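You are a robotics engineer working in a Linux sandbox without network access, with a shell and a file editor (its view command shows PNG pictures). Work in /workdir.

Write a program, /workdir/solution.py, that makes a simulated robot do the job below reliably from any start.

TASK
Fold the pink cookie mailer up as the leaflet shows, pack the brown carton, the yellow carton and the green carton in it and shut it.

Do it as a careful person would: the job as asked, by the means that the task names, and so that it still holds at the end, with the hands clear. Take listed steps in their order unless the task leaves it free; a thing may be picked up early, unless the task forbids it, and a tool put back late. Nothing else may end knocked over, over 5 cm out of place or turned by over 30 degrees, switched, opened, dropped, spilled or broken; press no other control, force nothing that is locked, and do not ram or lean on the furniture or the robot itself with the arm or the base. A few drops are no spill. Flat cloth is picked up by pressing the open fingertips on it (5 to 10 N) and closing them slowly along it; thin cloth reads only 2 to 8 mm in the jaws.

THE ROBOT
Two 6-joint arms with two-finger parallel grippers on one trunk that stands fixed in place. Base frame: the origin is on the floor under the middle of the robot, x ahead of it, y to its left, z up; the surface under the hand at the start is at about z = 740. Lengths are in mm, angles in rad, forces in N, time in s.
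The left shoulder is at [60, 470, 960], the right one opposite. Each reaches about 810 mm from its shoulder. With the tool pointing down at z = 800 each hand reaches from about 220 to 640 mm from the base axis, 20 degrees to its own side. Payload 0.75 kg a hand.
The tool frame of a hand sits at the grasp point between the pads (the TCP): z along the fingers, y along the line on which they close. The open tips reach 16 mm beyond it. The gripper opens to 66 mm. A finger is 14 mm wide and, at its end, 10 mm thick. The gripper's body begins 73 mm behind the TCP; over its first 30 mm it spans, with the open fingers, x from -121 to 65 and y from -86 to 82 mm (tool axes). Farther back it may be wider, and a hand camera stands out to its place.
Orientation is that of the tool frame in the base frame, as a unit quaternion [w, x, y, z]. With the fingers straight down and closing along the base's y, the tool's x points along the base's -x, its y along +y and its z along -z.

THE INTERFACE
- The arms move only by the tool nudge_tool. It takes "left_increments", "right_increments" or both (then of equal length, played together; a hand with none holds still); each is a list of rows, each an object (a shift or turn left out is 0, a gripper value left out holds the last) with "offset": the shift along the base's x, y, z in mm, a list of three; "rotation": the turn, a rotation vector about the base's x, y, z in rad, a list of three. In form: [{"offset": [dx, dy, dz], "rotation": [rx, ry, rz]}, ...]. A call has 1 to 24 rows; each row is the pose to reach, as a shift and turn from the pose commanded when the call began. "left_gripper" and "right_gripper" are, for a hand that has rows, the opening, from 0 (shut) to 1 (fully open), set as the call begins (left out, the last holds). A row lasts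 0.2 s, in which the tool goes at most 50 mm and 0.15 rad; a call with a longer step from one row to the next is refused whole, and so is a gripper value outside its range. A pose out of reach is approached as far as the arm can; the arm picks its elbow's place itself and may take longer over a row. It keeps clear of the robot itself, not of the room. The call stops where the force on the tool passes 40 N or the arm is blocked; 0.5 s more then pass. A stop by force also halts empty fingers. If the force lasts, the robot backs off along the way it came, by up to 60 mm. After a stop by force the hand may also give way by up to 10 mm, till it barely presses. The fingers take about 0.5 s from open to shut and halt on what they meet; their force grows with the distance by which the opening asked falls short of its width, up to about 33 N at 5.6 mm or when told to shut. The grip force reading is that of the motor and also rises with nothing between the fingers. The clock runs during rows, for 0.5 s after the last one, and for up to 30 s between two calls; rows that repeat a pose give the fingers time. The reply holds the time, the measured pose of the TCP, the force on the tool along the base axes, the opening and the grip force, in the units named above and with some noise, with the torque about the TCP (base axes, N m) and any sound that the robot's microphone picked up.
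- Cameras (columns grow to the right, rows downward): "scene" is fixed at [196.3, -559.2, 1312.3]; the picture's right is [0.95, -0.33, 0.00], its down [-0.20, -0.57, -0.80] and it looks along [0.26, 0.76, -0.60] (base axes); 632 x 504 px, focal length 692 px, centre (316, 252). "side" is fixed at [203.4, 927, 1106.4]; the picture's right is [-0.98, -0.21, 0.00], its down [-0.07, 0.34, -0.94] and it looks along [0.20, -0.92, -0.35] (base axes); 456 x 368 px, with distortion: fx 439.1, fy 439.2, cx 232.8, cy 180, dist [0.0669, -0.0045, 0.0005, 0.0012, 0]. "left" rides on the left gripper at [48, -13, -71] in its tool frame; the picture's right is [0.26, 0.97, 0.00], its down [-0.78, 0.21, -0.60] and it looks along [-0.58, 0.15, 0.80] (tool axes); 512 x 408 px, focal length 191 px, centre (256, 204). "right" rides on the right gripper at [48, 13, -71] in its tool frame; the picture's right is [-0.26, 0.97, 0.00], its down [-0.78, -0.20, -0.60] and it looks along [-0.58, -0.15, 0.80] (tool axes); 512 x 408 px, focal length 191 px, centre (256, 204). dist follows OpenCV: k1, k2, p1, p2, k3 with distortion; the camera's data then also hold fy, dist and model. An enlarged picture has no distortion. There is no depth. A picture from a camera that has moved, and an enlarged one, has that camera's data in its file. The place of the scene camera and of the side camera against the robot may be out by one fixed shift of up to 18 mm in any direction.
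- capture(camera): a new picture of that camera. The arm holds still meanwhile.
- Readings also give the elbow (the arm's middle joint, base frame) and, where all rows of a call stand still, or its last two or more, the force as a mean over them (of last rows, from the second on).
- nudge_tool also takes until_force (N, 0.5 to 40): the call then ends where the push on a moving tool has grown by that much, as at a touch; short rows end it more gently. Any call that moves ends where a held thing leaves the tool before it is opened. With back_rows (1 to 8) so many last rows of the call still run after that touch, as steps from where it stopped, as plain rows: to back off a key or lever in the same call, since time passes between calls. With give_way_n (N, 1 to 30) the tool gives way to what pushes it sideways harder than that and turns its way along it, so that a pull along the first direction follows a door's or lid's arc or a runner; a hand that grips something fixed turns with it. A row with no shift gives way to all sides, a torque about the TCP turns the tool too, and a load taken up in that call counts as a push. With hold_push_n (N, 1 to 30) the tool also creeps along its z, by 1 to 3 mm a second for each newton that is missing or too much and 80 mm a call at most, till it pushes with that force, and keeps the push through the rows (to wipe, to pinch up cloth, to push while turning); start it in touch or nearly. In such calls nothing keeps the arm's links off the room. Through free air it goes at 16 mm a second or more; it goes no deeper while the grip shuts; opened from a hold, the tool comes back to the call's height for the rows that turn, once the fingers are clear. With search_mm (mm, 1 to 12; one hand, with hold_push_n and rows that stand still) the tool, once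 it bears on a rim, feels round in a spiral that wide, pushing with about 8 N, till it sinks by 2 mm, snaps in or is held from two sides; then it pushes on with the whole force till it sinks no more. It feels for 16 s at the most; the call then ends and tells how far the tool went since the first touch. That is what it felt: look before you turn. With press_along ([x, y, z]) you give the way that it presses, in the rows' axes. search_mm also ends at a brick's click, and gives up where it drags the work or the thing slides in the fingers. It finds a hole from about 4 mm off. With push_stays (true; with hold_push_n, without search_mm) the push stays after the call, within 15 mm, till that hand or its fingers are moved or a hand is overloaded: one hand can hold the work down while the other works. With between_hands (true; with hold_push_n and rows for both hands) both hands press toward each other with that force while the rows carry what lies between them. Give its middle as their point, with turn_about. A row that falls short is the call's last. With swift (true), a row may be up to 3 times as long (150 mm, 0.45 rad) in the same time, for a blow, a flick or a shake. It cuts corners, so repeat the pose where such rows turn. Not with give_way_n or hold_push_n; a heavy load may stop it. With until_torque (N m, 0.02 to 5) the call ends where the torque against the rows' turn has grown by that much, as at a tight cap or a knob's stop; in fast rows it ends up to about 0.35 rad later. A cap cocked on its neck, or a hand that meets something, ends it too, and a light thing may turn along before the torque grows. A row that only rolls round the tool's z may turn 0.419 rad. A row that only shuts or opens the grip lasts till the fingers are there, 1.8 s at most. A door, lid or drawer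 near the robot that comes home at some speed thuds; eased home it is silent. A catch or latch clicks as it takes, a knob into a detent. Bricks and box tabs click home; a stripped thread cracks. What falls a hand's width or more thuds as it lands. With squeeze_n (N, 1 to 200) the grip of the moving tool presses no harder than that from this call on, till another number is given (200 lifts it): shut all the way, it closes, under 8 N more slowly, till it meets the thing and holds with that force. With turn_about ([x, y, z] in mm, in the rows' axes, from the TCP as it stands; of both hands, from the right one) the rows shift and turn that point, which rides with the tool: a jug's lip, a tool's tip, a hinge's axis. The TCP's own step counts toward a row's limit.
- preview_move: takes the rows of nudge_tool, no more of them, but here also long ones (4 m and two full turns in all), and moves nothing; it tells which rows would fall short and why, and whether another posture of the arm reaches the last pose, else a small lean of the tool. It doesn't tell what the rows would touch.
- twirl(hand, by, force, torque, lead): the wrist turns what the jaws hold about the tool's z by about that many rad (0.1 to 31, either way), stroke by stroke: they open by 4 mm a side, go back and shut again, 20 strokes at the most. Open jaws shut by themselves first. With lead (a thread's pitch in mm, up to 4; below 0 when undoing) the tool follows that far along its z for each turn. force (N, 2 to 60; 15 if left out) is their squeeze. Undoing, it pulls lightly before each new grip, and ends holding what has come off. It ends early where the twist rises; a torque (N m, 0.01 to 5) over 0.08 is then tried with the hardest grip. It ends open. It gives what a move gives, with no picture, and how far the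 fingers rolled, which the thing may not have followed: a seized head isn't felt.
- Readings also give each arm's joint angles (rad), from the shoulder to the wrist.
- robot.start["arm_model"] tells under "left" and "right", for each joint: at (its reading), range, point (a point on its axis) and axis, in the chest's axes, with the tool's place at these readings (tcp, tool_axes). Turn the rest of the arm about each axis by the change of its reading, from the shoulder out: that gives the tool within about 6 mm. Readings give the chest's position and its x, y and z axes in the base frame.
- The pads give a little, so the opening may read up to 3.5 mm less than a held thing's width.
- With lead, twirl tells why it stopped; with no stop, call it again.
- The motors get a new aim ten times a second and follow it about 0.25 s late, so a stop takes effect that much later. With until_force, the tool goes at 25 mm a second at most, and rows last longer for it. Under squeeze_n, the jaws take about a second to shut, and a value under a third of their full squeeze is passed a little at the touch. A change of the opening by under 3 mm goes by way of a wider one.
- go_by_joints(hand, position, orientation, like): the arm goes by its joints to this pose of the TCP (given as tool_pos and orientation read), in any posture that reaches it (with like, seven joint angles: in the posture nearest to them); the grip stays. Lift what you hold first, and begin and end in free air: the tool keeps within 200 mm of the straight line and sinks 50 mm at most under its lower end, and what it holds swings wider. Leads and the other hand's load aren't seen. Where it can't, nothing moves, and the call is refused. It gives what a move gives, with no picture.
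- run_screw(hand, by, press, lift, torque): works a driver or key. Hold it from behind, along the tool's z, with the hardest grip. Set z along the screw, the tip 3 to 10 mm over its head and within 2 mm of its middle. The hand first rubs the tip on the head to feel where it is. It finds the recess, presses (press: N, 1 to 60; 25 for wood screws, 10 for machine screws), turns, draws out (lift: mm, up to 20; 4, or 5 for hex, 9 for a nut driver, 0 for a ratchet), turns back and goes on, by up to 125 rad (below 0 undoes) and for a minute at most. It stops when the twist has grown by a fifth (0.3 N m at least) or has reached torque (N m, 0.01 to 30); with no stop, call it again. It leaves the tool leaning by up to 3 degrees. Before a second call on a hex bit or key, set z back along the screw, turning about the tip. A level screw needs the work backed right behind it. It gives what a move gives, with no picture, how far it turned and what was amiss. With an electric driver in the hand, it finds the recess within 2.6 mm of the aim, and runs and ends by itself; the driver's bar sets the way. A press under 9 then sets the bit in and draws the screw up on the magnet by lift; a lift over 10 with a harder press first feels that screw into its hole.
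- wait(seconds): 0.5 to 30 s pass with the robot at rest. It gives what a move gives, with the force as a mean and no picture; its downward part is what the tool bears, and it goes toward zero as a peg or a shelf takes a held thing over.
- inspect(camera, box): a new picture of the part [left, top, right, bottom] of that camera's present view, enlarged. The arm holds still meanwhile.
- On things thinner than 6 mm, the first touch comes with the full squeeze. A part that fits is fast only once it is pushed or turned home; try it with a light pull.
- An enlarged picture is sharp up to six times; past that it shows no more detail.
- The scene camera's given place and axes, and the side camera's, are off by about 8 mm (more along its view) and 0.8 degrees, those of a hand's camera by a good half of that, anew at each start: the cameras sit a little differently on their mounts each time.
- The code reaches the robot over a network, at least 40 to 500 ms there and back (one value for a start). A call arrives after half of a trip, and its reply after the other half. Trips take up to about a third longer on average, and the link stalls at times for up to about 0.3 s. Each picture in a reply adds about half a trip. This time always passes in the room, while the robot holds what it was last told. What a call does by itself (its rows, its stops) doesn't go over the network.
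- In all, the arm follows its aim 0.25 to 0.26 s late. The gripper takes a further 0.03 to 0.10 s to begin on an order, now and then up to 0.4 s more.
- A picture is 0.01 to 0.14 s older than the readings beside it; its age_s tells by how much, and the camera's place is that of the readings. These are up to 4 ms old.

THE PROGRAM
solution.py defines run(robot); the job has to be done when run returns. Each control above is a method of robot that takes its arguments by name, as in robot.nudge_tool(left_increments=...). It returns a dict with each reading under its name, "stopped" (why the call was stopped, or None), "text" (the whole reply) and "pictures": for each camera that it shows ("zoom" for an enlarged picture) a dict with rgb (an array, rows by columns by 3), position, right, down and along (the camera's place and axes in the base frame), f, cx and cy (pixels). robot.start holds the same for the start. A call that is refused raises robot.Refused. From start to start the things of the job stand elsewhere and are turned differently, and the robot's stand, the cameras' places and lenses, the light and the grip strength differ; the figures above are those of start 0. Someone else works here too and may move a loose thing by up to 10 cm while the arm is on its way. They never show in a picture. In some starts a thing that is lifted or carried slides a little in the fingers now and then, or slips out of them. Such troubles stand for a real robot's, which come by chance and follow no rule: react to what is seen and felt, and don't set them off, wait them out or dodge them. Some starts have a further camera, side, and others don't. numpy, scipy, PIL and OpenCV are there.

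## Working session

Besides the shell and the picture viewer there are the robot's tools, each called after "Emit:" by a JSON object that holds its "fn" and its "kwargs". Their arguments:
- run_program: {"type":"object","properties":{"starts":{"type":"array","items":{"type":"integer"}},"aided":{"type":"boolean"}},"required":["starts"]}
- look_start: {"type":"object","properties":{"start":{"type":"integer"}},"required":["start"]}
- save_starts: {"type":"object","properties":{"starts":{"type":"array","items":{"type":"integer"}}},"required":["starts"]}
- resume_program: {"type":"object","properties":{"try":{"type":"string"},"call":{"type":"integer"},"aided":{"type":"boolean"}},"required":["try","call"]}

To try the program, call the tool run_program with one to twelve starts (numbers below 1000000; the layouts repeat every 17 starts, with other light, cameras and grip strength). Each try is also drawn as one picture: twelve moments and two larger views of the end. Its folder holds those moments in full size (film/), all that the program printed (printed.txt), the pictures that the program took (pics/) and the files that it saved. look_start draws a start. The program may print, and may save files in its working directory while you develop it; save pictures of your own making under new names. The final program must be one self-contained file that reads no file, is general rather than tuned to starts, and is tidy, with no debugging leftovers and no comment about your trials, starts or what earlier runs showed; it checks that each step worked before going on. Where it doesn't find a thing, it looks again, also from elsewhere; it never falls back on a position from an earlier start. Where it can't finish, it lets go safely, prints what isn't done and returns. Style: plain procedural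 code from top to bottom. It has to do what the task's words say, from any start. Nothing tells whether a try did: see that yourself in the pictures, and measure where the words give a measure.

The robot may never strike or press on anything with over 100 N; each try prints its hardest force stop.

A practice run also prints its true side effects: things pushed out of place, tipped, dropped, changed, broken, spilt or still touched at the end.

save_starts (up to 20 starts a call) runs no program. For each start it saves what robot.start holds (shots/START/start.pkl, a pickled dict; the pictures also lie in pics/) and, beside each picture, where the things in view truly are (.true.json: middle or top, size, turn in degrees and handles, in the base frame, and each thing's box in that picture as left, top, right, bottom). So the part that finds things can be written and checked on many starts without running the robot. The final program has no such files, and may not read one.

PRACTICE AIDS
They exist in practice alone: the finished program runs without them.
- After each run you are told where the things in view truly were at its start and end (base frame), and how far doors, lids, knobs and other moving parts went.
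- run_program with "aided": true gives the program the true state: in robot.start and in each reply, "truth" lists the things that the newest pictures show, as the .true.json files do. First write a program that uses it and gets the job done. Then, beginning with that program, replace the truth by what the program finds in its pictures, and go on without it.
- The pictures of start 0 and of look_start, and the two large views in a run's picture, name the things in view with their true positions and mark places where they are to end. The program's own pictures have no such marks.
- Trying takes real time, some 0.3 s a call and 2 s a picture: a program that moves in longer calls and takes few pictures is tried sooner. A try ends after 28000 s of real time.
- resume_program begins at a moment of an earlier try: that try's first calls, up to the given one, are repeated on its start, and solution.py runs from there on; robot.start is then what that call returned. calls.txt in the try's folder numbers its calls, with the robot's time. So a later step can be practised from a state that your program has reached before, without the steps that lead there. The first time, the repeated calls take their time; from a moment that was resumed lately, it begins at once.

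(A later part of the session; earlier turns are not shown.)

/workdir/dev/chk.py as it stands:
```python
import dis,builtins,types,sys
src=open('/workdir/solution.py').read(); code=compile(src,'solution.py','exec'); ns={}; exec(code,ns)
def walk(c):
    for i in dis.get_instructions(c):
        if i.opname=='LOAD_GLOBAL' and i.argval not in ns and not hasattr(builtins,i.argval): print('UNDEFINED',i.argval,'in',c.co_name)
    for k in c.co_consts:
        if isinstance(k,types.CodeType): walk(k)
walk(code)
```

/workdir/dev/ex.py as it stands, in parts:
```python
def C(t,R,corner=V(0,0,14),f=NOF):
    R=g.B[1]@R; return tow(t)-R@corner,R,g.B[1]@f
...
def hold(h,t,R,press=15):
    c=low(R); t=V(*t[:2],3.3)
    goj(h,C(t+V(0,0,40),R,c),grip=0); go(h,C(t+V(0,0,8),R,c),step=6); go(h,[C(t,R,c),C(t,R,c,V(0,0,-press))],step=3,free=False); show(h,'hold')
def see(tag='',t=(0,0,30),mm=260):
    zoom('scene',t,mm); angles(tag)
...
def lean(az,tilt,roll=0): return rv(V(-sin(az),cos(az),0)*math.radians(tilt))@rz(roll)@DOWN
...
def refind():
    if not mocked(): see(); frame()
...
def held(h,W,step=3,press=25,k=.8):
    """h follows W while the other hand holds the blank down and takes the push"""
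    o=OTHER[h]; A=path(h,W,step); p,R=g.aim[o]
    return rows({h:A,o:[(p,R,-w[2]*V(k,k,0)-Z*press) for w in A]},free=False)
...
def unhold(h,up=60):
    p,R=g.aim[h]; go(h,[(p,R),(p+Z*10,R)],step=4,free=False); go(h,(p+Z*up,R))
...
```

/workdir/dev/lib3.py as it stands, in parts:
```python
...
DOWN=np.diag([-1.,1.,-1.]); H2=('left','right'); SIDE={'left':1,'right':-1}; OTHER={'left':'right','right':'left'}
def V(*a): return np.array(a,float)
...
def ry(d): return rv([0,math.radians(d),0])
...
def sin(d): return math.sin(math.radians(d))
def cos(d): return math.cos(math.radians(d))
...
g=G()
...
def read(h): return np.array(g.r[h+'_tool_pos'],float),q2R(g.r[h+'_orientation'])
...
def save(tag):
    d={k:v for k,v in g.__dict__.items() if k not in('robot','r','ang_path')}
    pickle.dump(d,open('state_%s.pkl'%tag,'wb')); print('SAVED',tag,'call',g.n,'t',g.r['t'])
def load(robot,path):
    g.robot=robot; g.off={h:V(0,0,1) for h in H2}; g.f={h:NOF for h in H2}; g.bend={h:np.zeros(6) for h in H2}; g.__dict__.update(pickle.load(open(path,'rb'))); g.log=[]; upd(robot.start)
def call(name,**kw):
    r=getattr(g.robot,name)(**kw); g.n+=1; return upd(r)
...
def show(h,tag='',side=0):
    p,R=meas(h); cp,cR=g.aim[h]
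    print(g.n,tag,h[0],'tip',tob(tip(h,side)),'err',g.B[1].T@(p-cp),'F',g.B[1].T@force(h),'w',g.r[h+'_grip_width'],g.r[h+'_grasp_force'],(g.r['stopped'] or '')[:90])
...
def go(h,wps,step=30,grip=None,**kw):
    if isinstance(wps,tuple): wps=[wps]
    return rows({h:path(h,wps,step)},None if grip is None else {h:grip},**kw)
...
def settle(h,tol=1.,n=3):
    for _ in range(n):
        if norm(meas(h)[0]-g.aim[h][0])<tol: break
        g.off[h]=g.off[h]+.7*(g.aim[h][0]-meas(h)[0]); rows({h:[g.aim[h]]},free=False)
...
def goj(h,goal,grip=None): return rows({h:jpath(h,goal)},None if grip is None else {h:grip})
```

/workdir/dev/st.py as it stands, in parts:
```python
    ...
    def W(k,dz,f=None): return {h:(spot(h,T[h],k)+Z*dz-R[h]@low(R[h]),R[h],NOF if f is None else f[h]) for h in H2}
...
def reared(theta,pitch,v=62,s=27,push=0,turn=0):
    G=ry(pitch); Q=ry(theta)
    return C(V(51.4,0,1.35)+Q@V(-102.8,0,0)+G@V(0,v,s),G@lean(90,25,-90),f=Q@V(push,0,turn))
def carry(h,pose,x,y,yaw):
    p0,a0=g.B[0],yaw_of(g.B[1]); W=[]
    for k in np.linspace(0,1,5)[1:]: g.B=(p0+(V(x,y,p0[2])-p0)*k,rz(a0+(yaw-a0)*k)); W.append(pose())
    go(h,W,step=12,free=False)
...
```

```bash
cd /workdir/dev; cat model.py; cat coll.py; cat mock.py; cat mk.sh
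```

```text
import cv2
T_CARD=2.7
def mirror(pts): return pts+[(u,-v) for u,v in pts[::-1]]
def build_panels():
    """name -> (parent, point on the crease, crease axis, outline) in the flat blank's frame"""
    ear=[(54.3,90),(54.3,133.3),(58.2,137.2),(90.9,137.2),(105.3,111.7),(106.8,90)]
    P={'base':(None,None,None,mirror([(-51.4,93.2),(51.4,93.2)])),
       'front':('base',(-51.4,0),(0,1),mirror([(-51.4,90),(-108.8,90),(-108.8,10.5),(-101,7.5),(-98,0)])),
       'back':('base',(51.4,0),(0,-1),mirror([(51.4,90),(109.4,90)])),
       'lid':('back',(109.4,0),(0,-1),mirror([(109.4,82.6),(201.3,82.6),(201.4,84),(208.8,84)])),
       'tuck':('lid',(208.8,0),(0,-1),mirror([(208.8,78.4),(237,78.4),(244.8,77.2),(253.8,71.2),(257.7,65.2),(259.6,56.8)]))}
    for n,s in (('L',1),('R',-1)):
        f=lambda pts,k=1:[(k*u,s*v) for u,v in pts]
        P['fear'+n]=('front',(0,s*90),(s,0),f(ear,-1))
        P['bear'+n]=('back',(0,s*90),(s,0),f(ear))
        P['wing'+n]=('lid',(0,s*82.2),(s,0),f([(111.6,82.6),(113.7,93.7),(119.7,104.2),(130.2,114.7),(141.6,123.7),(153.3,131.2),(183.9,131.2),(201.3,84),(201.3,82.6)]))
        P['outer'+n]=('base',(0,s*93.2),(s,0),f([(-51.4,93.2),(-52.5,99.7),(-52.5,151.6),(52.5,151.6),(52.5,99.7),(51.4,93.2)]))
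        P['top'+n]=('outer'+n,(0,s*151.4),(s,0),f([(-48.3,151.6),(-48,158.3),(48,158.3),(48.3,151.6)]))
        P['inner'+n]=('top'+n,(0,s*158.3),(s,0),f([(-48,158.3),(-45,213.3),(-9,213.3),(-7.5,216.3),(7.5,216.3),(9,213.3),(45,213.3),(48,158.3)]))
    return P
PANELS=build_panels()
def panel_frames(ang):
    F={'base':(np.eye(3),np.zeros(3))}
    for n,(par,pt,ax,_) in PANELS.items():
        if par:
            R0,t0=F[par]; o=V(*pt,T_CARD/2); Q=rv(V(*ax,0)*math.radians(ang.get(n,0)))
            F[n]=(R0@Q,t0+R0@(o-Q@o))
    return F
def rim_points(step=5):
    """points on the cut edges of the flat blank: (panel, point, outward normal)"""
    out=[]; polys={n:np.array(p[3],np.float32) for n,p in PANELS.items()}
    for n,poly in polys.items():
        for a,b in zip(poly,np.roll(poly,-1,0)):
            L=np.linalg.norm(b-a)
            if L<5: continue
            nr=V(b[1]-a[1],a[0]-b[0])/L
            if cv2.pointPolygonTest(poly,tuple(map(float,(a+b)/2+nr*.3)),False)>0: nr=-nr
            k=max(1,int(L/step))
            for i in range(k):
                p=a+(b-a)*(i+.5)/k
                if all(cv2.pointPolygonTest(o,tuple(map(float,p+nr*1.)),False)<0 for o in polys.values()):
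                    slit=any(cv2.pointPolygonTest(o,tuple(map(float,p+nr*5.)),False)>0 for o in polys.values())
                    out.append((n,V(*p,T_CARD),V(*nr,0),slit))
    return out
RIM=rim_points()
def magenta(rgb):
    f=rgb.astype(np.float32); return f[...,0]+f[...,2]-2*f[...,1]
def sample(im,q): return cv2.remap(im,(q[...,0]-.5).astype(np.float32),(q[...,1]-.5).astype(np.float32),cv2.INTER_LINEAR,borderMode=cv2.BORDER_REPLICATE)
def hand_boxes(h,w):
    B=[]
    for s in (1,-1):
        for z0,z1,x0,x1,t in ((0,14,-9,8,9.7),(-15,0,-15,11,13),(-32,-15,-22,15,19),(-57,-32,-30,27,27),(-73,-57,-22,20,27)):
            B.append(('tip' if z1==14 else 'finger',(x0,min(s*w/2,s*(w/2+t)),z0),(x1,max(s*w/2,s*(w/2+t)),z1)))
    y=-13*SIDE[h]
    return B+[('rail',(-24,-82,-97),(20,82,-73)),('plate',(-42,-82,-101),(32,82,-95)),('cam',(20,y-13,-93),(65,y+13,-68)),('d405',(-121,-23,-138),(-68,23,-93)),('mount',(-70,-20,-136),(-40,20,-112)),('body',(-44,-24,-132),(16,24,-86)),('wrist',(-32,-32,-235),(32,32,-130))]
def box_points(lo,hi,step=9):
    ax=[np.linspace(a,b,max(2,math.ceil((b-a)/step)+1)) for a,b in zip(lo,hi)]; X=np.stack(np.meshgrid(*ax),-1).reshape(-1,3)
    return X[((X==lo)|(X==hi)).sum(1)>=2]
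_HP={}
def hand_points(h,w):
    k=(h,round(w))
    if k not in _HP:
        B=hand_boxes(h,w); X=[box_points(np.array(b[1],float),np.array(b[2],float)) for b in B]; _HP[k]=(np.vstack(X),np.concatenate([[b[0]]*len(x) for b,x in zip(B,X)]))
    return _HP[k]
def to_boxes(X,B):
    lo=np.array([b[1] for b in B]); hi=np.array([b[2] for b in B]); d=np.maximum(lo-X[:,None],X[:,None]-hi)
    return np.linalg.norm(np.maximum(d,0),axis=2)+np.minimum(d.max(2),0)
_PP={}
for n_,p_ in PANELS.items():
    poly_=np.array(p_[3],np.float32); lo_,hi_=poly_.min(0),poly_.max(0)
    pts_=[(u,v) for u in np.arange(lo_[0]+3,hi_[0],6) for v in np.arange(lo_[1]+3,hi_[1],6) if cv2.pointPolygonTest(poly_,(float(u),float(v)),False)>0]
    pts_+=[tuple(x) for a,b in zip(poly_,np.roll(poly_,-1,0)) for x in np.linspace(a,b,max(2,int(norm(a-b)/4)))]
    _PP[n_]=np.c_[np.array(pts_),np.full(len(pts_),1.2)]
def clearance(pose,w,ang,only=None):
    """pose: hand -> (p,R). Returns {pair: distance}"""
    out={}; F=panel_frames(ang); W={}
    for h in pose:
        X,N=hand_points(h,w[h]); W[h]=X@pose[h][1].T+pose[h][0]
    for h in pose:
        if only and h not in only: continue
        X,N=hand_points(h,w[h]); p,R=pose[h]; B=hand_boxes(h,w[h]); o=OTHER[h]; m=N!='tip'
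        i=W[h][m][:,2].argmin()
        if N[m][i]!='finger' or W[h][m][i,2]<741: out[h[0]+':'+N[m][i]+'-table']=W[h][m][i,2]-742.5
        d=to_boxes(W[h],[('',(-200,-560,775),(187,560,848))])[:,0]; out[h[0]+':'+N[d.argmin()]+'-stand']=d.min()
        d=(getattr(g,'leaf',600)+(W[h][:,2]-740)*.25-W[h][:,0]); out[h[0]+':'+N[d.argmin()]+'-leaflet']=d.min()
        if o in pose:
            for a,b in ((h,o),(o,h)):
                Bb=hand_boxes(b,w[b]); d=to_boxes((W[a]-pose[b][0])@pose[b][1],Bb); i,j=np.unravel_index(d.argmin(),d.shape); nm={a:hand_points(a,w[a])[1][i],b:Bb[j][0]}
                k='l:%s-r:%s'%(nm['left'],nm['right']); out[k]=min(out.get(k,99),d.min())
        for n,X in _PP.items():
            d=to_boxes((tow(X@F[n][0].T+F[n][1])-p)@R,B).min(0)-1.2
            for j in np.where(d<6)[0]:
                if abs(F[n][0][2,2])>.999 and F[n][1][2]<1 and B[j][0] in('tip','finger'): continue
                k=h[0]+':'+B[j][0]+'-'+n; out[k]=min(out.get(k,99),d[j])
    return out
def vet(ps):
    n=max(len(v) for v in ps.values()); worst={}; ang=getattr(g,'ang',{}); A=getattr(g,'ang_path',None); g.ang_path=None
    for i in sorted(set(np.linspace(0,n-1,min(n,14)).round().astype(int))):
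        pose={h:(ps[h][min(i,len(ps[h])-1)][:2] if h in ps else g.aim[h]) for h in H2}
        for k,d in clearance(pose,g.w,ang|(A((i+1)/n) if A else {}),ps).items():
            if d<(12 if '-r:' in k or 'stand' in k or 'leaflet' in k else 6 if 'table' in k else 3) and d<worst.get(k,(99,))[0]: worst[k]=(d,i)
    if A: g.ang=ang|A(1)
    if worst: print('   VET',g.n,getattr(g,'what',''),' '.join('%s %.0f@%d/%d'%(k,d,i,n) for k,(d,i) in worst.items()))
    for h,v in ps.items():
        q=g.q[h]; rg=g.range[h]
        for i,w in enumerate(v):
            q2=tik(h,w[0],w[1],q)
            if norm(tfk(h,q2)[0]-w[0])>.5 or (q2<rg[:,0]+.05).any() or (q2>rg[:,1]-.05).any() or q2[2]<.2 or np.abs(q2-q).max()>.35: print('   REACH',g.n,getattr(g,'what',''),h,i,n,np.round(q2,2).tolist()); break
            q=q2
_rows=rows
def rows(ps,grip=None,**kw):
    if grip: g.w.update(grip)
    if getattr(g,'mock',0): vet(ps)
    return _rows(ps,grip,**kw)
"""Runs solution.py on an ideal kinematic robot: only for vetting paths."""
import sys,pickle,numpy as np
ns={}; exec(compile(open('/workdir/solution.py').read(),'solution.py','exec'),ns); g=ns['g']; g.mock=1
from scipy.spatial.transform import Rotation as Rot
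class R:
    Refused=Exception
    def __init__(s): s.start=pickle.load(open('/workdir/shots/12/start.pkl','rb')); s.t=0
    def reply(s):
        r=dict(s.start); r['text']=''; r['t']=s.t
        for h in ns['H2']:
            q=ns['tik'](h,*g.aim[h],g.q[h]); p,M=ns['fk'](h,q); x,y,z,w=Rot.from_matrix(M).as_quat()
            r[h+'_tool_pos']=p; r[h+'_orientation']=[w,x,y,z]; r[h+'_joint angles']=np.insert(q,2,0); r[h+'_grip_width']=g.w[h]
        return r
    def nudge_tool(s,**k): s.t+=.9+.2*len(k.get('left_increments') or k['right_increments']); return s.reply()
    def inspect(s,**k): s.t+=.4; return s.reply()
    capture=wait=go_by_joints=inspect
import os; os.chdir('/tmp'); r=R()
ld=ns['load']
def load(robot,path): ld(robot,path); g.mock=1; ns['upd'](robot.reply())
ns['load']=load; ns['show']=ns['angles']=lambda *a,**k:None
ns['main'](r); print('mock time %.0f s, calls %d'%(r.t,g.n))
#!/bin/bash
cd /workdir/dev; cat "$@" > /workdir/solution.py; python3 chk.py
```

```bash
cd /workdir/dev; cat vis1.py cal2.py; cat sh.sh sheet.py chk.py; sed -n '/^def ear/,/^def [a-z_]*(/p' ../runs/055_start12/solution.py; ls ../runs/069_start12 ../runs/069_start12/pics | head -80
```

```text
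from scipy.optimize import least_squares
def cam_axes(c): return np.array([c['right'],c['down'],c['along']])
def pinkness(rgb):
    f=cv2.GaussianBlur(rgb.astype(np.float32),(0,0),.7); return (f[...,0]+f[...,2]-2*f[...,1])/(f.sum(2)+150)
def edge_hits(img,q,n,span,half=1.5):
    """strongest fall of img along n near each q: offset, strength, value before"""
    k=int(round(half*4)); s=np.arange(-span-half,span+half+.01,.25)
    m=sample(img,q[:,None]+n[:,None]*s[None,:,None]); d=m[:,:-2*k]-m[:,2*k:]
    j=d.argmax(1); i=np.arange(len(j))
    w=np.clip(d-.7*d[i,j][:,None],0,None)*(abs(np.arange(d.shape[1])-j[:,None])<8)
    return (w*s[k:-k]).sum(1)/(w.sum(1)+1e-9),d[i,j],m[i,j]
def in_view(c,X,q,m=3):
    H,W=c['rgb'].shape[:2]
    return ((X-c['position'])@c['along']>20)&(q[...,0]>m)&(q[...,0]<W-m)&(q[...,1]>m)&(q[...,1]<H-m)
def image_normals(c,X,T,N):
    q=proj(c,X); t=proj(c,X+T*.5)-q; n=np.stack([t[:,1],-t[:,0]],1)
    n*=np.sign((n*(proj(c,X+N*.5)-q)).sum(1))[:,None]
    return q,n/(np.linalg.norm(n,axis=1)[:,None]+1e-9)
def finger_offset(c,p,R,w):
    """where the fingertips truly are in the camera's view: shift in tool axes"""
    Y=-cv2.GaussianBlur(c['rgb'].astype(np.float32).mean(2),(0,0),.7); X=[];T=[];N=[]
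    for s in (1,-1):
        a=V(4.9,s*(w/2+1.2),15); b=V(4.9,s*w/2,15); d=V(-4.9,s*w/2,15)
        for P0,P1 in ((a+V(*FS[:2],-1)*[1,s,1]*11,a),(b,d),(d,d+V(*FS[2:],-1)*[1,s,1]*16)):
            t=(P1-P0)/np.linalg.norm(P1-P0)
            for k in np.linspace(.08,.92,10): X.append(P0+(P1-P0)*k); T.append(t); N.append(X[-1]-V(0,s*(w/2+3.5),6))
    X,T,N=(np.array(v)@R.T for v in (X,T,N)); X+=p; z=c['f']/190
    def score(o):
        q,n=image_normals(c,X+R@o,T,N); return np.minimum(sample(Y,(q-2.2*z*n)[None])-sample(Y,(q+2.2*z*n)[None]),40).mean()
    side=R.T@np.array([c['right'],c['down'],c['along']]).T
    o=max((side@V(a,b,d) for a in np.arange(-10,10.1,1.25) for b in np.arange(-10,10.1,1.25) for d in (-6,0,6)),key=score)
    for span in (3,1.5,1):
        q,n=image_normals(c,X+R@o,T,N); off,st,_=edge_hits(Y,q,n,span*z); ok=(st>12)&in_view(c,X,q); tgt=q+n*off[:,None]
        r=least_squares(lambda x:((proj(c,X+R@x)-tgt)*n).sum(1)[ok]/z,o,loss='cauchy',f_scale=.3); o=r.x
    return o,(abs(r.fun)<.5).sum()/len(X),np.median(abs(r.fun))
FS=[.204,.452,-.398,.105]
PT=np.array([r[1] for r in RIM if not r[3]]); NR=np.array([r[2] for r in RIM if not r[3]]); TG=np.cross(NR,[0,0,1])
def fit_flat(c,R,t,coarse=9):
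    M=pinkness(c['rgb']); Y=c['rgb'].astype(np.float32).mean(2); C=c['position']
    dark=Y<.45*np.median(Y[M>.06]) if (M>.06).any() else Y<60
    dark=cv2.dilate(cv2.morphologyEx(dark.astype(np.uint8),cv2.MORPH_OPEN,np.ones((9,9))),np.ones((5,5))).astype(np.float32)
    starts=[(R,t)]
    if coarse:
        S=cv2.GaussianBlur(np.where(dark>0,0,np.where((M>.035),1.,-1.)).astype(np.float32),(0,0),2)
        Xi=(PT-NR*6)[::2]@R.T+t; Xo=(PT+NR*8)[::2]@R.T+t; ks=np.arange(-coarse,coarse+.1,1.5); A=cam_axes(c); piv=C+60*c['along']
        W=np.radians([(a,b,d) for a in ks for b in ks for d in ks[::2]])@A; Q=Rot.from_rotvec(W).as_matrix()
        def val(X):
            X=np.einsum('kij,nj->kni',Q,X-C)+C; q=proj(c,X); return sample(S,q)*in_view(c,X,q)
        a,b=val(Xi),val(Xo); sc=(np.minimum(a,-b)).sum(1); starts=[]
        for k in np.argsort(-sc)[:3]: starts.append((Q[k]@R,Q[k]@(t-C)+C))
    best=None
    for R,t in starts:
        for sp in (10,7,5,3,2,1.5):
            X=PT@R.T+t; q,n=image_normals(c,X,TG@R.T,NR@R.T); off,st,before=edge_hits(M,q,n,sp); tgt=q+n*off[:,None]
            ok=in_view(c,X,q)&(st>.025)&(before>.04)&(sample(dark,tgt[None])[0]<.5)
            if ok.sum()<20: break
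            cen=X[ok].mean(0); Xk=X[ok]-cen
            r=least_squares(lambda x:np.r_[((proj(c,Xk@rv(x[3:]/200).T+cen+x[:3])-tgt[ok])*n[ok]).sum(1),x*.02],np.zeros(6),loss='cauchy',f_scale=max(.4,sp/5))
            Qk=rv(r.x[3:]/200); R=Qk@R; t=Qk@(t-cen)+cen+r.x[:3]
        else:
            good=(abs(r.fun[:-6])<.6).sum()
            if best is None or good>best[2]:
                J=r.jac[:-6]; best=(R,t,good,ok.sum(),J,cen)
    return best
def finger_marks(w):
    X=[];T=[];N=[]
    for s in (1,-1):
        a=V(4.9,s*(w/2+1.2),15); b=V(4.9,s*w/2,15); d=V(-4.9,s*w/2,15)
        for P0,P1 in ((a+V(*FS[:2],-1)*[1,s,1]*11,a),(b,d),(d,d+V(*FS[2:],-1)*[1,s,1]*16)):
            t=(P1-P0)/np.linalg.norm(P1-P0)
            for k in np.linspace(.08,.92,10): X.append(P0+(P1-P0)*k); T.append(t); N.append(X[-1]-V(0,s*(w/2+3.5),6))
    return np.array(X),np.array(T),np.array(N)
def blank_hits(c,R,t,span):
    M=pinkness(c['rgb']); Y=c['rgb'].astype(np.float32).mean(2)
    dark=Y<.45*np.median(Y[M>.06]) if (M>.06).any() else Y<60
    dark=cv2.dilate(cv2.morphologyEx(dark.astype(np.uint8),cv2.MORPH_OPEN,np.ones((9,9))),np.ones((5,5))).astype(np.float32)
    X=PT@R.T+t; q,n=image_normals(c,X,TG@R.T,NR@R.T); off,st,before=edge_hits(M,q,n,span); tgt=q+n*off[:,None]
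    ok=in_view(c,X,q)&(st>.025)&(before>.04)&(sample(dark,tgt[None])[0]<.5)
    return PT[ok],n[ok],tgt[ok]
def finger_hits(c,p,R,w):
    o=finger_offset(c,p,R,w)[0]; X,T,N=finger_marks(w); z=c['f']/190
    Y=-cv2.GaussianBlur(c['rgb'].astype(np.float32).mean(2),(0,0),.7)
    W=(X+o)@R.T+p; q,n=image_normals(c,W,T@R.T,N@R.T); off,st,_=edge_hits(Y,q,n,z); ok=(st>12)&in_view(c,W,q)
    return X[ok],n[ok]/z,(q+n*off[:,None])[ok]
SIG=np.r_[.015,.015,.015,.05,.05,.08,5,5,5,.01,.01,.01,1,1,1.5]
def bundle(views):
    t0,R0=g.B
    def res(x):
        out=[x[:15]/SIG*.7,x[15:30]/SIG*.7,x[30:]/V(50,50,2,20)*.7]; Rb=rz(x[33])@R0; tb=t0+x[30:33]
        for v in views:
            k=x[:15] if v['h']=='left' else x[15:30]; c=hand_cam(v['h'],v['q'],v['c'],k); X,n,tgt=v['hits']
            t,R=tfk(v['h'],v['q'],k) if v['fing'] else (tb,Rb)
            out.append(((proj(c,X@R.T+t)-tgt)*n).sum(1)*(1 if v['fing'] else .5))
        return np.concatenate(out)
    r=least_squares(res,np.r_[g.k['left'],g.k['right'],0,0,0,0],loss='soft_l1',f_scale=.5,x_scale=np.r_[SIG,SIG,10,10,2,1],max_nfev=25); x=r.x
    g.k={'left':x[:15],'right':x[15:30]}; g.B=(t0+x[30:33],rz(x[33])@R0)
    for h in H2: g.aim[h]=meas(h)
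    print('bundle',np.median(abs(r.fun))*2,x[30:]); [print('  ',k[:6]*1000,k[6:9],k[9:12]*1000,k[12:]) for k in g.k.values()]
def snap(h,box=None):
    r=cap(h) if box is None else call('inspect',camera=h,box=box)
    return hand_cam(h,jq(h),list(r['pictures'].values())[0],g.k[h])
def feasible(h,p,R,q=None,m=.12):
    q=tik(h,p,R,g.q[h] if q is None else q); rg=g.range[h]
    return norm(tfk(h,q)[0]-p)<.2 and (q>rg[:,0]+m).all() and (q<rg[:,1]-m).all() and q[2]>.3
def park(h): return V(330,SIDE[h]*380,1010),DOWN
def calibrate():
    rng=np.random.default_rng(1); views=[]
    for h in H2:
        s=SIDE[h]; go(OTHER[h],park(OTHER[h])); go(h,(V(330,s*100+30,960),DOWN))
        for tilt,lean,roll in [(0,0,0),(40,10,40),(15,-30,85),(-20,10,60),(10,-40,0),(45,-15,-40),(15,15,-85),(-15,-25,-50)]:
            for tries in range(2000):
                j=rng.normal(size=3)*tries/30
                R=rx(-s*(tilt+j[0]))@ry(lean+j[1])@rz(s*roll+j[2])@DOWN
                p=g.B[0]+V(rng.uniform(-80,100),s*rng.uniform(-80,220),rng.uniform(100,140))
                pts=[p+R@V(x,y,z) for x,y,z in [(-125,0,-110),(-125,0,-150),(65,0,-70),(0,90,-73),(0,-90,-73),(0,0,-220),(0,33,15),(0,-33,15)]]
                if any(a[2]<800 or (a[0]<230 and a[2]<890) or a[0]>590 for a in pts): continue
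                c=p+R@g.mount[h][0]; d=R@V(-.3,s*.08,.95); hit=tob(c+d*(740-c[2])/d[2])
                if -50<hit[0]<150 and abs(hit[1])<130 and solve(h,p,R) is not None and solve(h,p,R)[4]>.3: break
            goj(h,(p,R)); c=snap(h); q=jq(h); b=fit_flat(c,g.B[1],g.B[0])
            if b: views.append(dict(h=h,q=q,c=c,fing=0,hits=blank_hits(c,b[0],b[1],1.5)))
            if tilt in (0,10): views.append(dict(h=h,q=q,c=c,fing=1,hits=finger_hits(c,*meas(h),g.r[h+'_grip_width'])))
        c=snap(h,[170,120,345,260]); views.append(dict(h=h,q=jq(h),c=c,fing=1,hits=finger_hits(c,*meas(h),g.r[h+'_grip_width'])))
        goj(h,(V(330,s*100+30,960),DOWN))
    bundle(views)
def overlay(c,name,ang={},hands=()):
    im=cv2.resize(c['rgb'],None,fx=2,fy=2,interpolation=cv2.INTER_CUBIC)[...,::-1].copy(); F=panel_frames(ang)
    def poly(X,col):
        X=np.concatenate([np.linspace(a,b,max(2,int(norm(a-b)/3))) for a,b in zip(X,np.roll(X,-1,0))]); ok=(X-c['position'])@c['along']>10
        for q in proj(c,X[ok])*2: cv2.circle(im,(int(np.clip(q[0],-9,9999)),int(np.clip(q[1],-9,9999))),1,col,-1)
    for n,p in PANELS.items(): poly(tow(np.array([V(*a,T_CARD) for a in p[3]])@F[n][0].T+F[n][1]),(0,255,0))
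    for h in hands:
        p,R=meas(h); w=g.r[h+'_grip_width']/2
        for s in (1,-1): poly(np.array([V(7,s*w,13.8),V(-7,s*w,13.8),V(-7,s*(w+9.7),13.8),V(7,s*(w+9.7),13.8)])@R.T+p,(0,255,255))
    cv2.imwrite('ov_%s.png'%name,im)
#!/bin/bash
# sheet of the pictures of the newest (or given) run: sh.sh cols width [run] [pattern]
cd /workdir; d=${3:-$(ls -d runs/*/ | tail -1)}; python3 dev/sheet.py v/a.png ${1:-4} ${2:-400} $(ls $d/pics/*${4:-}*.png | grep -v '/000_' | tail -${5:-24})
import sys
from PIL import Image, ImageDraw
def sheet(files,out,cols=3,w=632,labels=None):
    ims=[Image.open(f).convert('RGB') for f in files]
    h=max(int(i.height*w/i.width) for i in ims)
    rows=(len(ims)+cols-1)//cols
    S=Image.new('RGB',(cols*w,rows*h))
    for k,i in enumerate(ims):
        i=i.resize((w,int(i.height*w/i.width)),Image.LANCZOS)
        d=ImageDraw.Draw(i); d.text((3,3),labels[k] if labels else '/'.join(files[k].split('/')[-3:]),fill=(255,255,0))
        S.paste(i,((k%cols)*w,(k//cols)*h))
    S.save(out)
if __name__=='__main__':
    sheet(sys.argv[4:],sys.argv[1],int(sys.argv[2]),int(sys.argv[3]))
import dis,builtins,types,sys
src=open('/workdir/solution.py').read(); code=compile(src,'solution.py','exec'); ns={}; exec(code,ns)
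def walk(c):
    for i in dis.get_instructions(c):
        if i.opname=='LOAD_GLOBAL' and i.argval not in ns and not hasattr(builtins,i.argval): print('UNDEFINED',i.argval,'in',c.co_name)
    for k in c.co_consts:
        if isinstance(k,types.CodeType): walk(k)
walk(code)
def ear(h,k,wall,over=120):
    """k=-1 front, +1 back"""
    s=SIDE[h]; R=lean(90*s,25,-90*s); c=V(0,0,14); W=[]; g.what='ear'
    up=V(k*cos(wall),0,sin(wall)); n=V(-k*sin(wall),0,cos(wall)); o=V(k*51.4,s*90,1.3)+up*27
    for b in np.linspace(-35,over,11):
        e=V(0,s,0)*cos(b)+n*sin(b); m=n*cos(b)-V(0,s,0)*sin(b); W.append(C(o+e*32-m*11,R,c))
    p=W[0][0]; go(h,[(g.aim[h][0]*V(1,1,0)+Z*820,g.aim[h][1]),(p*V(1,1,0)+Z*820,W[0][1]),W[0]],grip=0)
    held(h,W,7,22); see('ear in',(0,60,30),150); go(h,(W[-1][0]+g.B[1]@V(-k*4,s*25,50),W[-1][1]),step=10); see('ear out',(0,60,30),150)
def main(robot):
../runs/069_start12:
calls.txt
film
film.png
log.pkl
pics
printed.txt
solution.py
state_alone.pkl
state_back.pkl
state_front.pkl
state_held.pkl
state_moved.pkl
state_slid.pkl

../runs/069_start12/pics:
073_zoom.json
073_zoom.png
080_zoom.json
080_zoom.png
087_zoom.json
087_zoom.png
089_zoom.json
089_zoom.png
097_zoom.json
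097_zoom.png
099_zoom.json
099_zoom.png
105_zoom.json
105_zoom.png
107_zoom.json
107_zoom.png
112_zoom.json
112_zoom.png
114_zoom.json
114_zoom.png
119_zoom.json
119_zoom.png
128_zoom.json
128_zoom.png
133_zoom.json
133_zoom.png
136_zoom.json
136_zoom.png
138_zoom.json
138_zoom.png
142_zoom.json
142_zoom.png
145_zoom.json
145_zoom.png
147_zoom.json
147_zoom.png
150_zoom.json
150_zoom.png
152_zoom.json
152_zoom.png
154_zoom.json
154_zoom.png
156_zoom.json
156_zoom.png
160_zoom.json
160_zoom.png
166_zoom.json
166_zoom.png
```

View /workdir/start0/pics/000_scene.png

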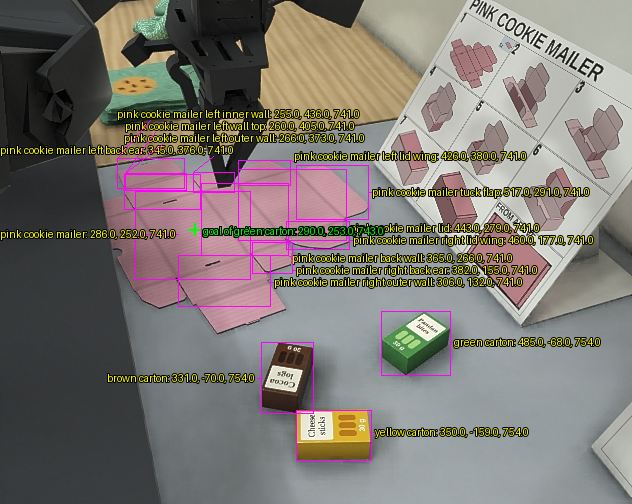

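```bash
cd /workdir; ls runs/069_start12/pics/*.png | tail -3; python3 dev/sheet.py v/a.png 2 640 $(ls runs/069_start12/pics/*.png | tail -1) $(ls runs/069_start12/film/* | tail -1); tail -22 runs/069_start12/printed.txt; sed -n '/^def main/,$p' runs/055_start12/solution.py; tail -30 runs/055_start12/printed.txt
```

```text
runs/069_start12/pics/156_zoom.png
runs/069_start12/pics/160_zoom.png
runs/069_start12/pics/166_zoom.png
104 hold r tip [ 90.8 -64.3   5.9] err [ 0.7 -1.4 -2.5] F [ 1.4  5.7 15. ] w 0.0 25.4 
SAVED held call 104 t 239.7
106 rear 30 ANG bw=25 fw=66 rfe=-8? [300.0, 139.0, 767.0] -16.0 27
106  l tip [-34.   62.2  78.9] err [ 2.   0.2 -0.8] F [-2.1 -3.2 -5.7] w 2.8 33.5 
108 rear 60 ANG bw=56 fw=40 rfe=-8? [318.0, 135.0, 785.0] -17.0 56
108  l tip [  4.2  62.9 116.9] err [ 1.   0.9 -0.3] F [-9.3  3.6  2. ] w 2.8 33.0 
110 rear 90 ANG bw=86 fw=15 rfe=-8? [342.0, 127.0, 793.0] -17.0 86
110  l tip [ 55.6  61.3 132.8] err [-0.4 -0.7  2. ] F [-6.7  2.  15.4] w 2.5 33.4 
114 alone ANG bw=85 fw=16 rfe=-12 [345.0, 125.0, 793.0] -15.0 85
SAVED alone call 114 t 255.6
116 rear 110 ANG bw=105 fw=4 rfe=-12 [364.0, 120.0, 791.0] -15.0 105
116  l tip [ 98.1  61.6 128.1] err [ 2.5 -0.3  4.7] F [-3.2  2.  14.4] w 2.8 32.8 
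118 rear 126 ANG bw=105? fw=-11 rfe=-12 [369.0, 119.0, 782.0] -15.0 128
118  l tip [125.5  62.2 109.1] err [1.6 0.4 0.3] F [-4.5  1.1  7.2] w 2.8 33.3 
120 waited ANG bw=105? fw=-12 rfe=-12 [369.0, 119.0, 782.0] -15.0 129
122 down 80 ANG bw=89 fw=10 rfe=-12 [326.0, 131.0, 793.0] -15.0 89
124 down 40 ANG bw=66 fw=54 rfe=-12? [302.0, 136.0, 775.0] -16.0 40
126 down 0 ANG bw=66 fw=90 rfe=-12? [291.0, 140.0, 742.0] -16.0 0
SAVED moved call 127 t 307.4
129 front over ANG bw=64 fw=117 rfe=-12? [346.0, 106.0, 742.0] 1.0 0
134  ANG bw=64? fw=69 rfe=-12? [345.0, 106.0, 741.0] 0.0 0
SAVED back call 134 t 346.2
def main(robot):
    load(robot,'/workdir/runs/053_start12/state_up.pkl'); g.leaf=650; g.ang={'front':74}
    h='left'; p,R=g.aim[h]; go(h,(p+V(-5,20,60),R)); refind()
    ear(h,-1,80); g.ang['fearL']=74
    p,R=g.aim[h]; go(h,(p+V(0,100,80),R))
    p,R=g.aim['right']; go('right',[(p,R),(p+Z*10,R)],step=4,free=False); go('right',(p+V(0,-40,110),R))
    Rh=lean(-90,28,180); goj('right',C(V(0,-70,120),Rh)); hold('right',V(0,-70,0),Rh,22); refind()
    R=rx(-3)@lean(180,8,180); goj(h,C(V(-20,190,130),R)); save('ear')
    a,c=scoop(h,V(-25,93.2,0),V(0,1,0),120.1,R,20,push=5,lift=1.5); see('',(0,100,30),150); save('scooped')
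145  ANG fw=73 [370.0, 69.0, 741.0] -3.0 0
148 ear in ANG fw=74 lfe=116 [373.0, 69.0, 741.0] -5.0 0
150 ear out ANG fw=68 lfe=60 [373.0, 69.0, 741.0] -5.0 0
157 hold r tip [ -2.5 -62.    5.1] err [-2.4 -0.5 -2.7] F [ 1.9  4.9 18.7] w 0.0 26.0 
158  ANG fw=68 lfe=60 [373.0, 68.0, 741.0] -5.0 0
SAVED ear call 159 t 365.7
down [-25.2 220.3   0.6] [-0.  -1.6 16. ]
push [-26.4 214.5   0.5] [-0.2  9.4  2. ]
lifted 21.850344602618698 112.49451000093194 [ 0.1  0.3 -3.1]
166  ANG fw=68 lfe=60 liw=1 lwt=1 [373.0, 68.0, 741.0] -5.0 0
SAVED scooped call 166 t 378.1
```

View /workdir/v/a.png

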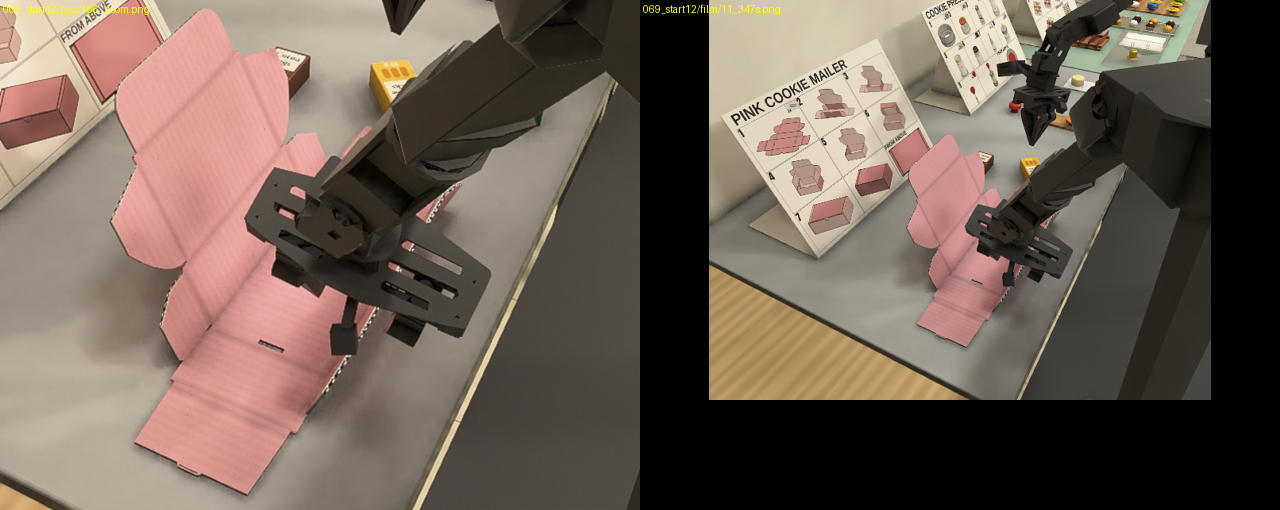

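```bash
cd /workdir/dev; cat > st2.py <<'EOF'
def back_up2(top=150):
    h,o='left','right'; g.what='back'; p,R,_=reared(0,0)
    goj(h,(p+Z*45+g.B[1]@V(-9,0,0),R),grip=66); go(h,(p+g.B[1]@V(-9,0,0),R),step=10); settle(h); go(h,[(p+g.B[1]@V(-9,0,0),R)],grip=0,free=False); show(h,'pinched'); g.ang={'front':90}
    go(h,reared(0,0),free=False); carry(h,lambda:reared(0,0),298,95,15); see('turned')
    hold(o,V(96,-72,0),ry(16)@lean(-90,20,0),20)
    pitch=lambda b:np.interp(b,[0,90,127,150],[0,10,27,47])
    held(h,[reared(b,pitch(b),push=np.interp(b,[0,70,90],[2,3,12]),turn=min(3.5,b/12)) for b in np.linspace(0,90,16)[1:]],8,20,0); see('rear 90',(50,0,60),200); show(h)
    unhold(o,20); go(o,C(V(130,-220,120),lean(-90,15,0))); b0=90
    for a in (126,140,top):
        go(h,[reared(b,pitch(b),push=np.interp(b,[90,126,150],[12,6,3.5]),turn=np.interp(b,[126,150],[4,5.5])) for b in np.linspace(b0,a,5)[1:]],step=8,free=False); b0=a; see('rear %d'%a,(50,0,60),200); show(h)
    call('wait',seconds=30); see('waited',(50,0,60),200)
    for a in (95,0):
        go(h,[reared(b,pitch(b),push=np.interp(b,[75,100,110,126,150],[0,6,8,6,3.5])) for b in np.linspace(b0,a,10)[1:]],step=12,free=False); b0=a; see('down %d'%a,(50,0,60),200)
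    g.ang={'front':90,'back':88}; carry(h,lambda:reared(0,0),350,90,0); see(); save('moved')
def unpinch(h):
    go(h,[g.aim[h]],grip=40,free=False); p,R=g.aim[h]; go(h,(p-R[:,2]*60,R))
def front_over(h,top=148):
    """the other hand holds the side panel"""
    s=SIDE[h]; g.what='over'; R=ry(-12)@lean(90*s,15,0); c=V(-7,0,14)
    def pad(b,r,f=0): return C(V(-51.4-r*cos(b)-1.4*sin(b),s*55,1.3+r*sin(b)-1.4*cos(b)),R,c,V(sin(b),0,cos(b))*f)
    goj(h,C(V(-105,s*55,80),R,c),grip=0); go(h,C(V(-103,s*55,26),R,c),step=12)
    g.ang_path=lambda k:{'front':50+(top-50)*k}
    held(h,[pad(b,np.interp(b,[70,110,top],[36,42,48]),max(0,b-60)/90*7) for b in np.linspace(45,top,14)],8,22); see('over',(-30,0,30),160); show(h); call('wait',seconds=30)
    g.ang_path=lambda k:{'front':top+(88-top)*k}
    held(h,[pad(b,np.interp(b,[70,110,top],[46,48,48]),max(0,b-85)/65*7) for b in np.linspace(top,70,6)],12,22); p,R=g.aim[h]; go(h,(p+Z*60,R)); see('front',(-30,0,30),160)
def ear(h,k,wall=88,over=145,wait=5):
    """k=-1 front, +1 back"""
    s=SIDE[h]; g.what='ear'; name=('fear' if k<0 else 'bear')+h[0].upper(); c=V(0,0,14); W=[]
    up=V(k*cos(wall),0,sin(wall)); n=V(-k*sin(wall),0,cos(wall)); o=V(k*51.4,s*90,1.3)+up*20
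    B=np.linspace(-35,over,13)
    for b in B:
        e=V(0,s,0)*cos(b)+n*sin(b); m=n*cos(b)-V(0,s,0)*sin(b)
        R=ry(-12 if k<0 else np.interp(b,[20,110],[0,-20]))@lean(90*s,25 if k<0 else np.interp(b,[20,110],[35,25]),0)
        W.append(C(o+e*32-m*11,R,c,m*np.clip(b/50,0,3)))
    p,R,_=W[0]; goj(h,(p+g.B[1]@V(0,s*45,70),R),grip=0); go(h,[(p+g.B[1]@V(0,s*30,10),R),W[0]],step=15)
    g.ang_path=lambda t:{name:max(0,-35+(over+35)*t)}
    go(h,W,step=9,free=False); see('ear in',(0,60*s,30),150); show(h); call('wait',seconds=wait)
    g.ang_path=lambda t:{name:max(80,over-t*90)}
    p,R,_=W[6]; go(h,[w[:2] for w in W[-2:5:-2]]+[(p+g.B[1]@V(0,s*30,50),R)],step=14,free=False); see('ear out',(0,60*s,30),150)
EOF
cat > e.py <<'EOF'
def main(robot):
    load(robot,'/workdir/runs/069_start12/state_front.pkl'); g.leaf=570; g.ang={'front':70}
    back_up2(); unpinch('left'); refind()
    hold('right',V(-5,-130,0),ry(-10)@lean(-90,20,0),22); front_over('left'); unhold('right',70); refind(); save('over')
    pinch_front2('left'); ear('right',-1); ear('right',1); save('ears')
def pinch_front2(h):
    g.what='pinch'; s=SIDE[h]; p,R,_=C(V(-51.4,s*55,28),ry(-5)@lean(90*s,25,90*s)); goj(h,(p-R[:,2]*60,R),grip=40); go(h,(p,R),step=12); settle(h); go(h,[(p,R)],grip=0,free=False); show(h,'pinched')
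EOF
./mk.sh lib3.py model.py vis1.py cal2.py coll.py ex.py st.py st2.py e.py; python3 mock.py 2>&1 | grep -E 'VET|REACH|mock|Err'
```

```text
   VET 93 back l:d405-r:d405 0@1/2
   VET 94 back l:d405-r:d405 2@0/5
   VET 95 back l:tip-front -5@0/1 l:finger-front -7@0/1 l:finger-fearL -1@0/1
   VET 96 back l:tip-front -1@0/1 l:finger-front -1@0/1 l:finger-fearL -1@0/1
   VET 97 back l:d405-r:finger 6@6/13 l:rail-stand -8@12/13 l:d405-r:rail -14@12/13 l:finger-front -8@11/13 l:finger-fearL -7@11/13 l:tip-front -3@11/13
  File "/workdir/dev/mock.py", line 21, in <module>
    ns['main'](r); print('mock time %.0f s, calls %d'%(r.t,g.n))
    if q is None: raise SystemError('out of reach %s %s'%(h,goal[0]))
SystemError: out of reach right [406.1  53.9 802.8]
```

```bash
cd /workdir/dev; python3 - <<'EOF'
s=open('st2.py').read()
s=s.replace("go(h,reared(0,0),free=False); carry(h,lambda:reared(0,0),298,95,15)","go(h,reared(0,10),free=False); carry(h,lambda:reared(0,10),292,60,8)")
s=s.replace("[0,10,27,47]","[10,12,28,47]").replace("hold(o,V(96,-72,0),ry(16)@lean(-90,20,0),20)","hold(o,V(96,-72,0),ry(14)@lean(-90,25,0),20)")
s=s.replace("g.ang={'front':90,'back':88}; carry(h,lambda:reared(0,0),350,90,0)","g.ang={'front':90,'back':88}; carry(h,lambda:reared(0,5),350,60,0)")
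s=s.replace("h,o='left','right'; g.what='back'; p,R,_=reared(0,0)","h,o='left','right'; g.what='back'; p,R,_=reared(0,0); go(o,(g.aim[o][0]+V(0,-80,60),g.aim[o][1])); goj(o,(V(350,-200,900),DOWN))")
open('st2.py','w').write(s)
EOF
./mk.sh lib3.py model.py vis1.py cal2.py coll.py ex.py st.py st2.py e.py; python3 mock.py 2>&1 | grep -E 'VET|REACH|mock|Err'; grep -A3 -E 'brown|yellow|green' ../shots/12/pics/*scene.true.json | head -0; python3 -c "
import json,glob
for x in json.load(open(glob.glob('/workdir/shots/12/*scene*.true.json')[0] if glob.glob('/workdir/shots/12/*scene*.true.json') else glob.glob('/workdir/shots/12/pics/*scene*.true.json')[0])):
  if 'carton' in str(x)[:60]: print(x)
"
```

```text
   VET 97 back l:tip-front -5@0/1 l:finger-front -7@0/1 l:finger-fearL -1@0/1
   VET 98 back l:tip-front -4@1/2 l:finger-front -7@1/2 l:finger-fearL -2@1/2
   VET 99 back l:rail-stand 1@13/14 l:tip-front -4@13/14 l:finger-front -7@13/14 l:finger-fearL -2@13/14
   VET 104 back l:rail-stand 6@0/30 l:tip-front -5@0/30 l:finger-front -6@0/30 l:finger-fearL -0@0/30
   VET 114 back l:wrist-leaflet -3@3/4
   VET 118 back l:wrist-leaflet 11@0/18
   VET 120 back l:tip-front -4@17/18 l:rail-stand 1@17/18 l:finger-front -7@17/18 l:finger-fearL -2@17/18
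   VET 122 back l:rail-stand -1@1/8 l:finger-front -8@5/8 l:finger-fearL -3@7/8 l:tip-front -5@6/8
   VET 126 back r:finger-wingR -3@3/6
   VET 130 over l:cam-stand -18@4/5
   VET 131 over l:cam-stand -18@0/17 l:finger-front -0@2/17 r:finger-fearR -5@16/17 l:d405-tuck -15@16/17 l:tip-front -2@16/17 l:d405-lid -11@16/17 l:d405-wingL -4@16/17
   VET 134 over l:tip-front -4@0/11 l:finger-front 2@0/11 l:d405-lid -11@0/11 l:d405-tuck -15@0/11 l:d405-wingL -4@0/11 r:finger-fearR -3@2/11 l:cam-stand 8@10/11
   VET 141 pinch l:tip-front -2@0/1 l:finger-front -2@0/1 l:finger-fearL -2@0/1
   VET 143 ear r:cam-stand -1@7/8
   VET 144 ear r:cam-stand -1@0/22 r:finger-fearR -6@5/22 r:tip-fearR -5@5/22 r:finger-front -1@21/22 r:d405-wingR -4@21/22
   VET 147 ear r:finger-front 1@0/10 r:tip-fearR 1@0/10 r:finger-fearR -3@0/10 r:d405-wingR -1@0/10
   VET 150 ear r:rail-wingR 2@7/8 r:finger-wingR 1@7/8 r:plate-wingR 3@7/8
   VET 151 ear r:finger-wingR 1@0/22 r:rail-wingR -12@2/22 r:plate-wingR 3@0/22 r:finger-bearR -7@5/22 r:tip-bearR -4@3/22 r:finger-fearR 1@21/22 r:d405-wingR -3@21/22
   VET 154 ear r:finger-fearR 2@1/10 r:tip-bearR 3@0/10 r:d405-wingR -1@0/10
mock time 123 s, calls 156
```

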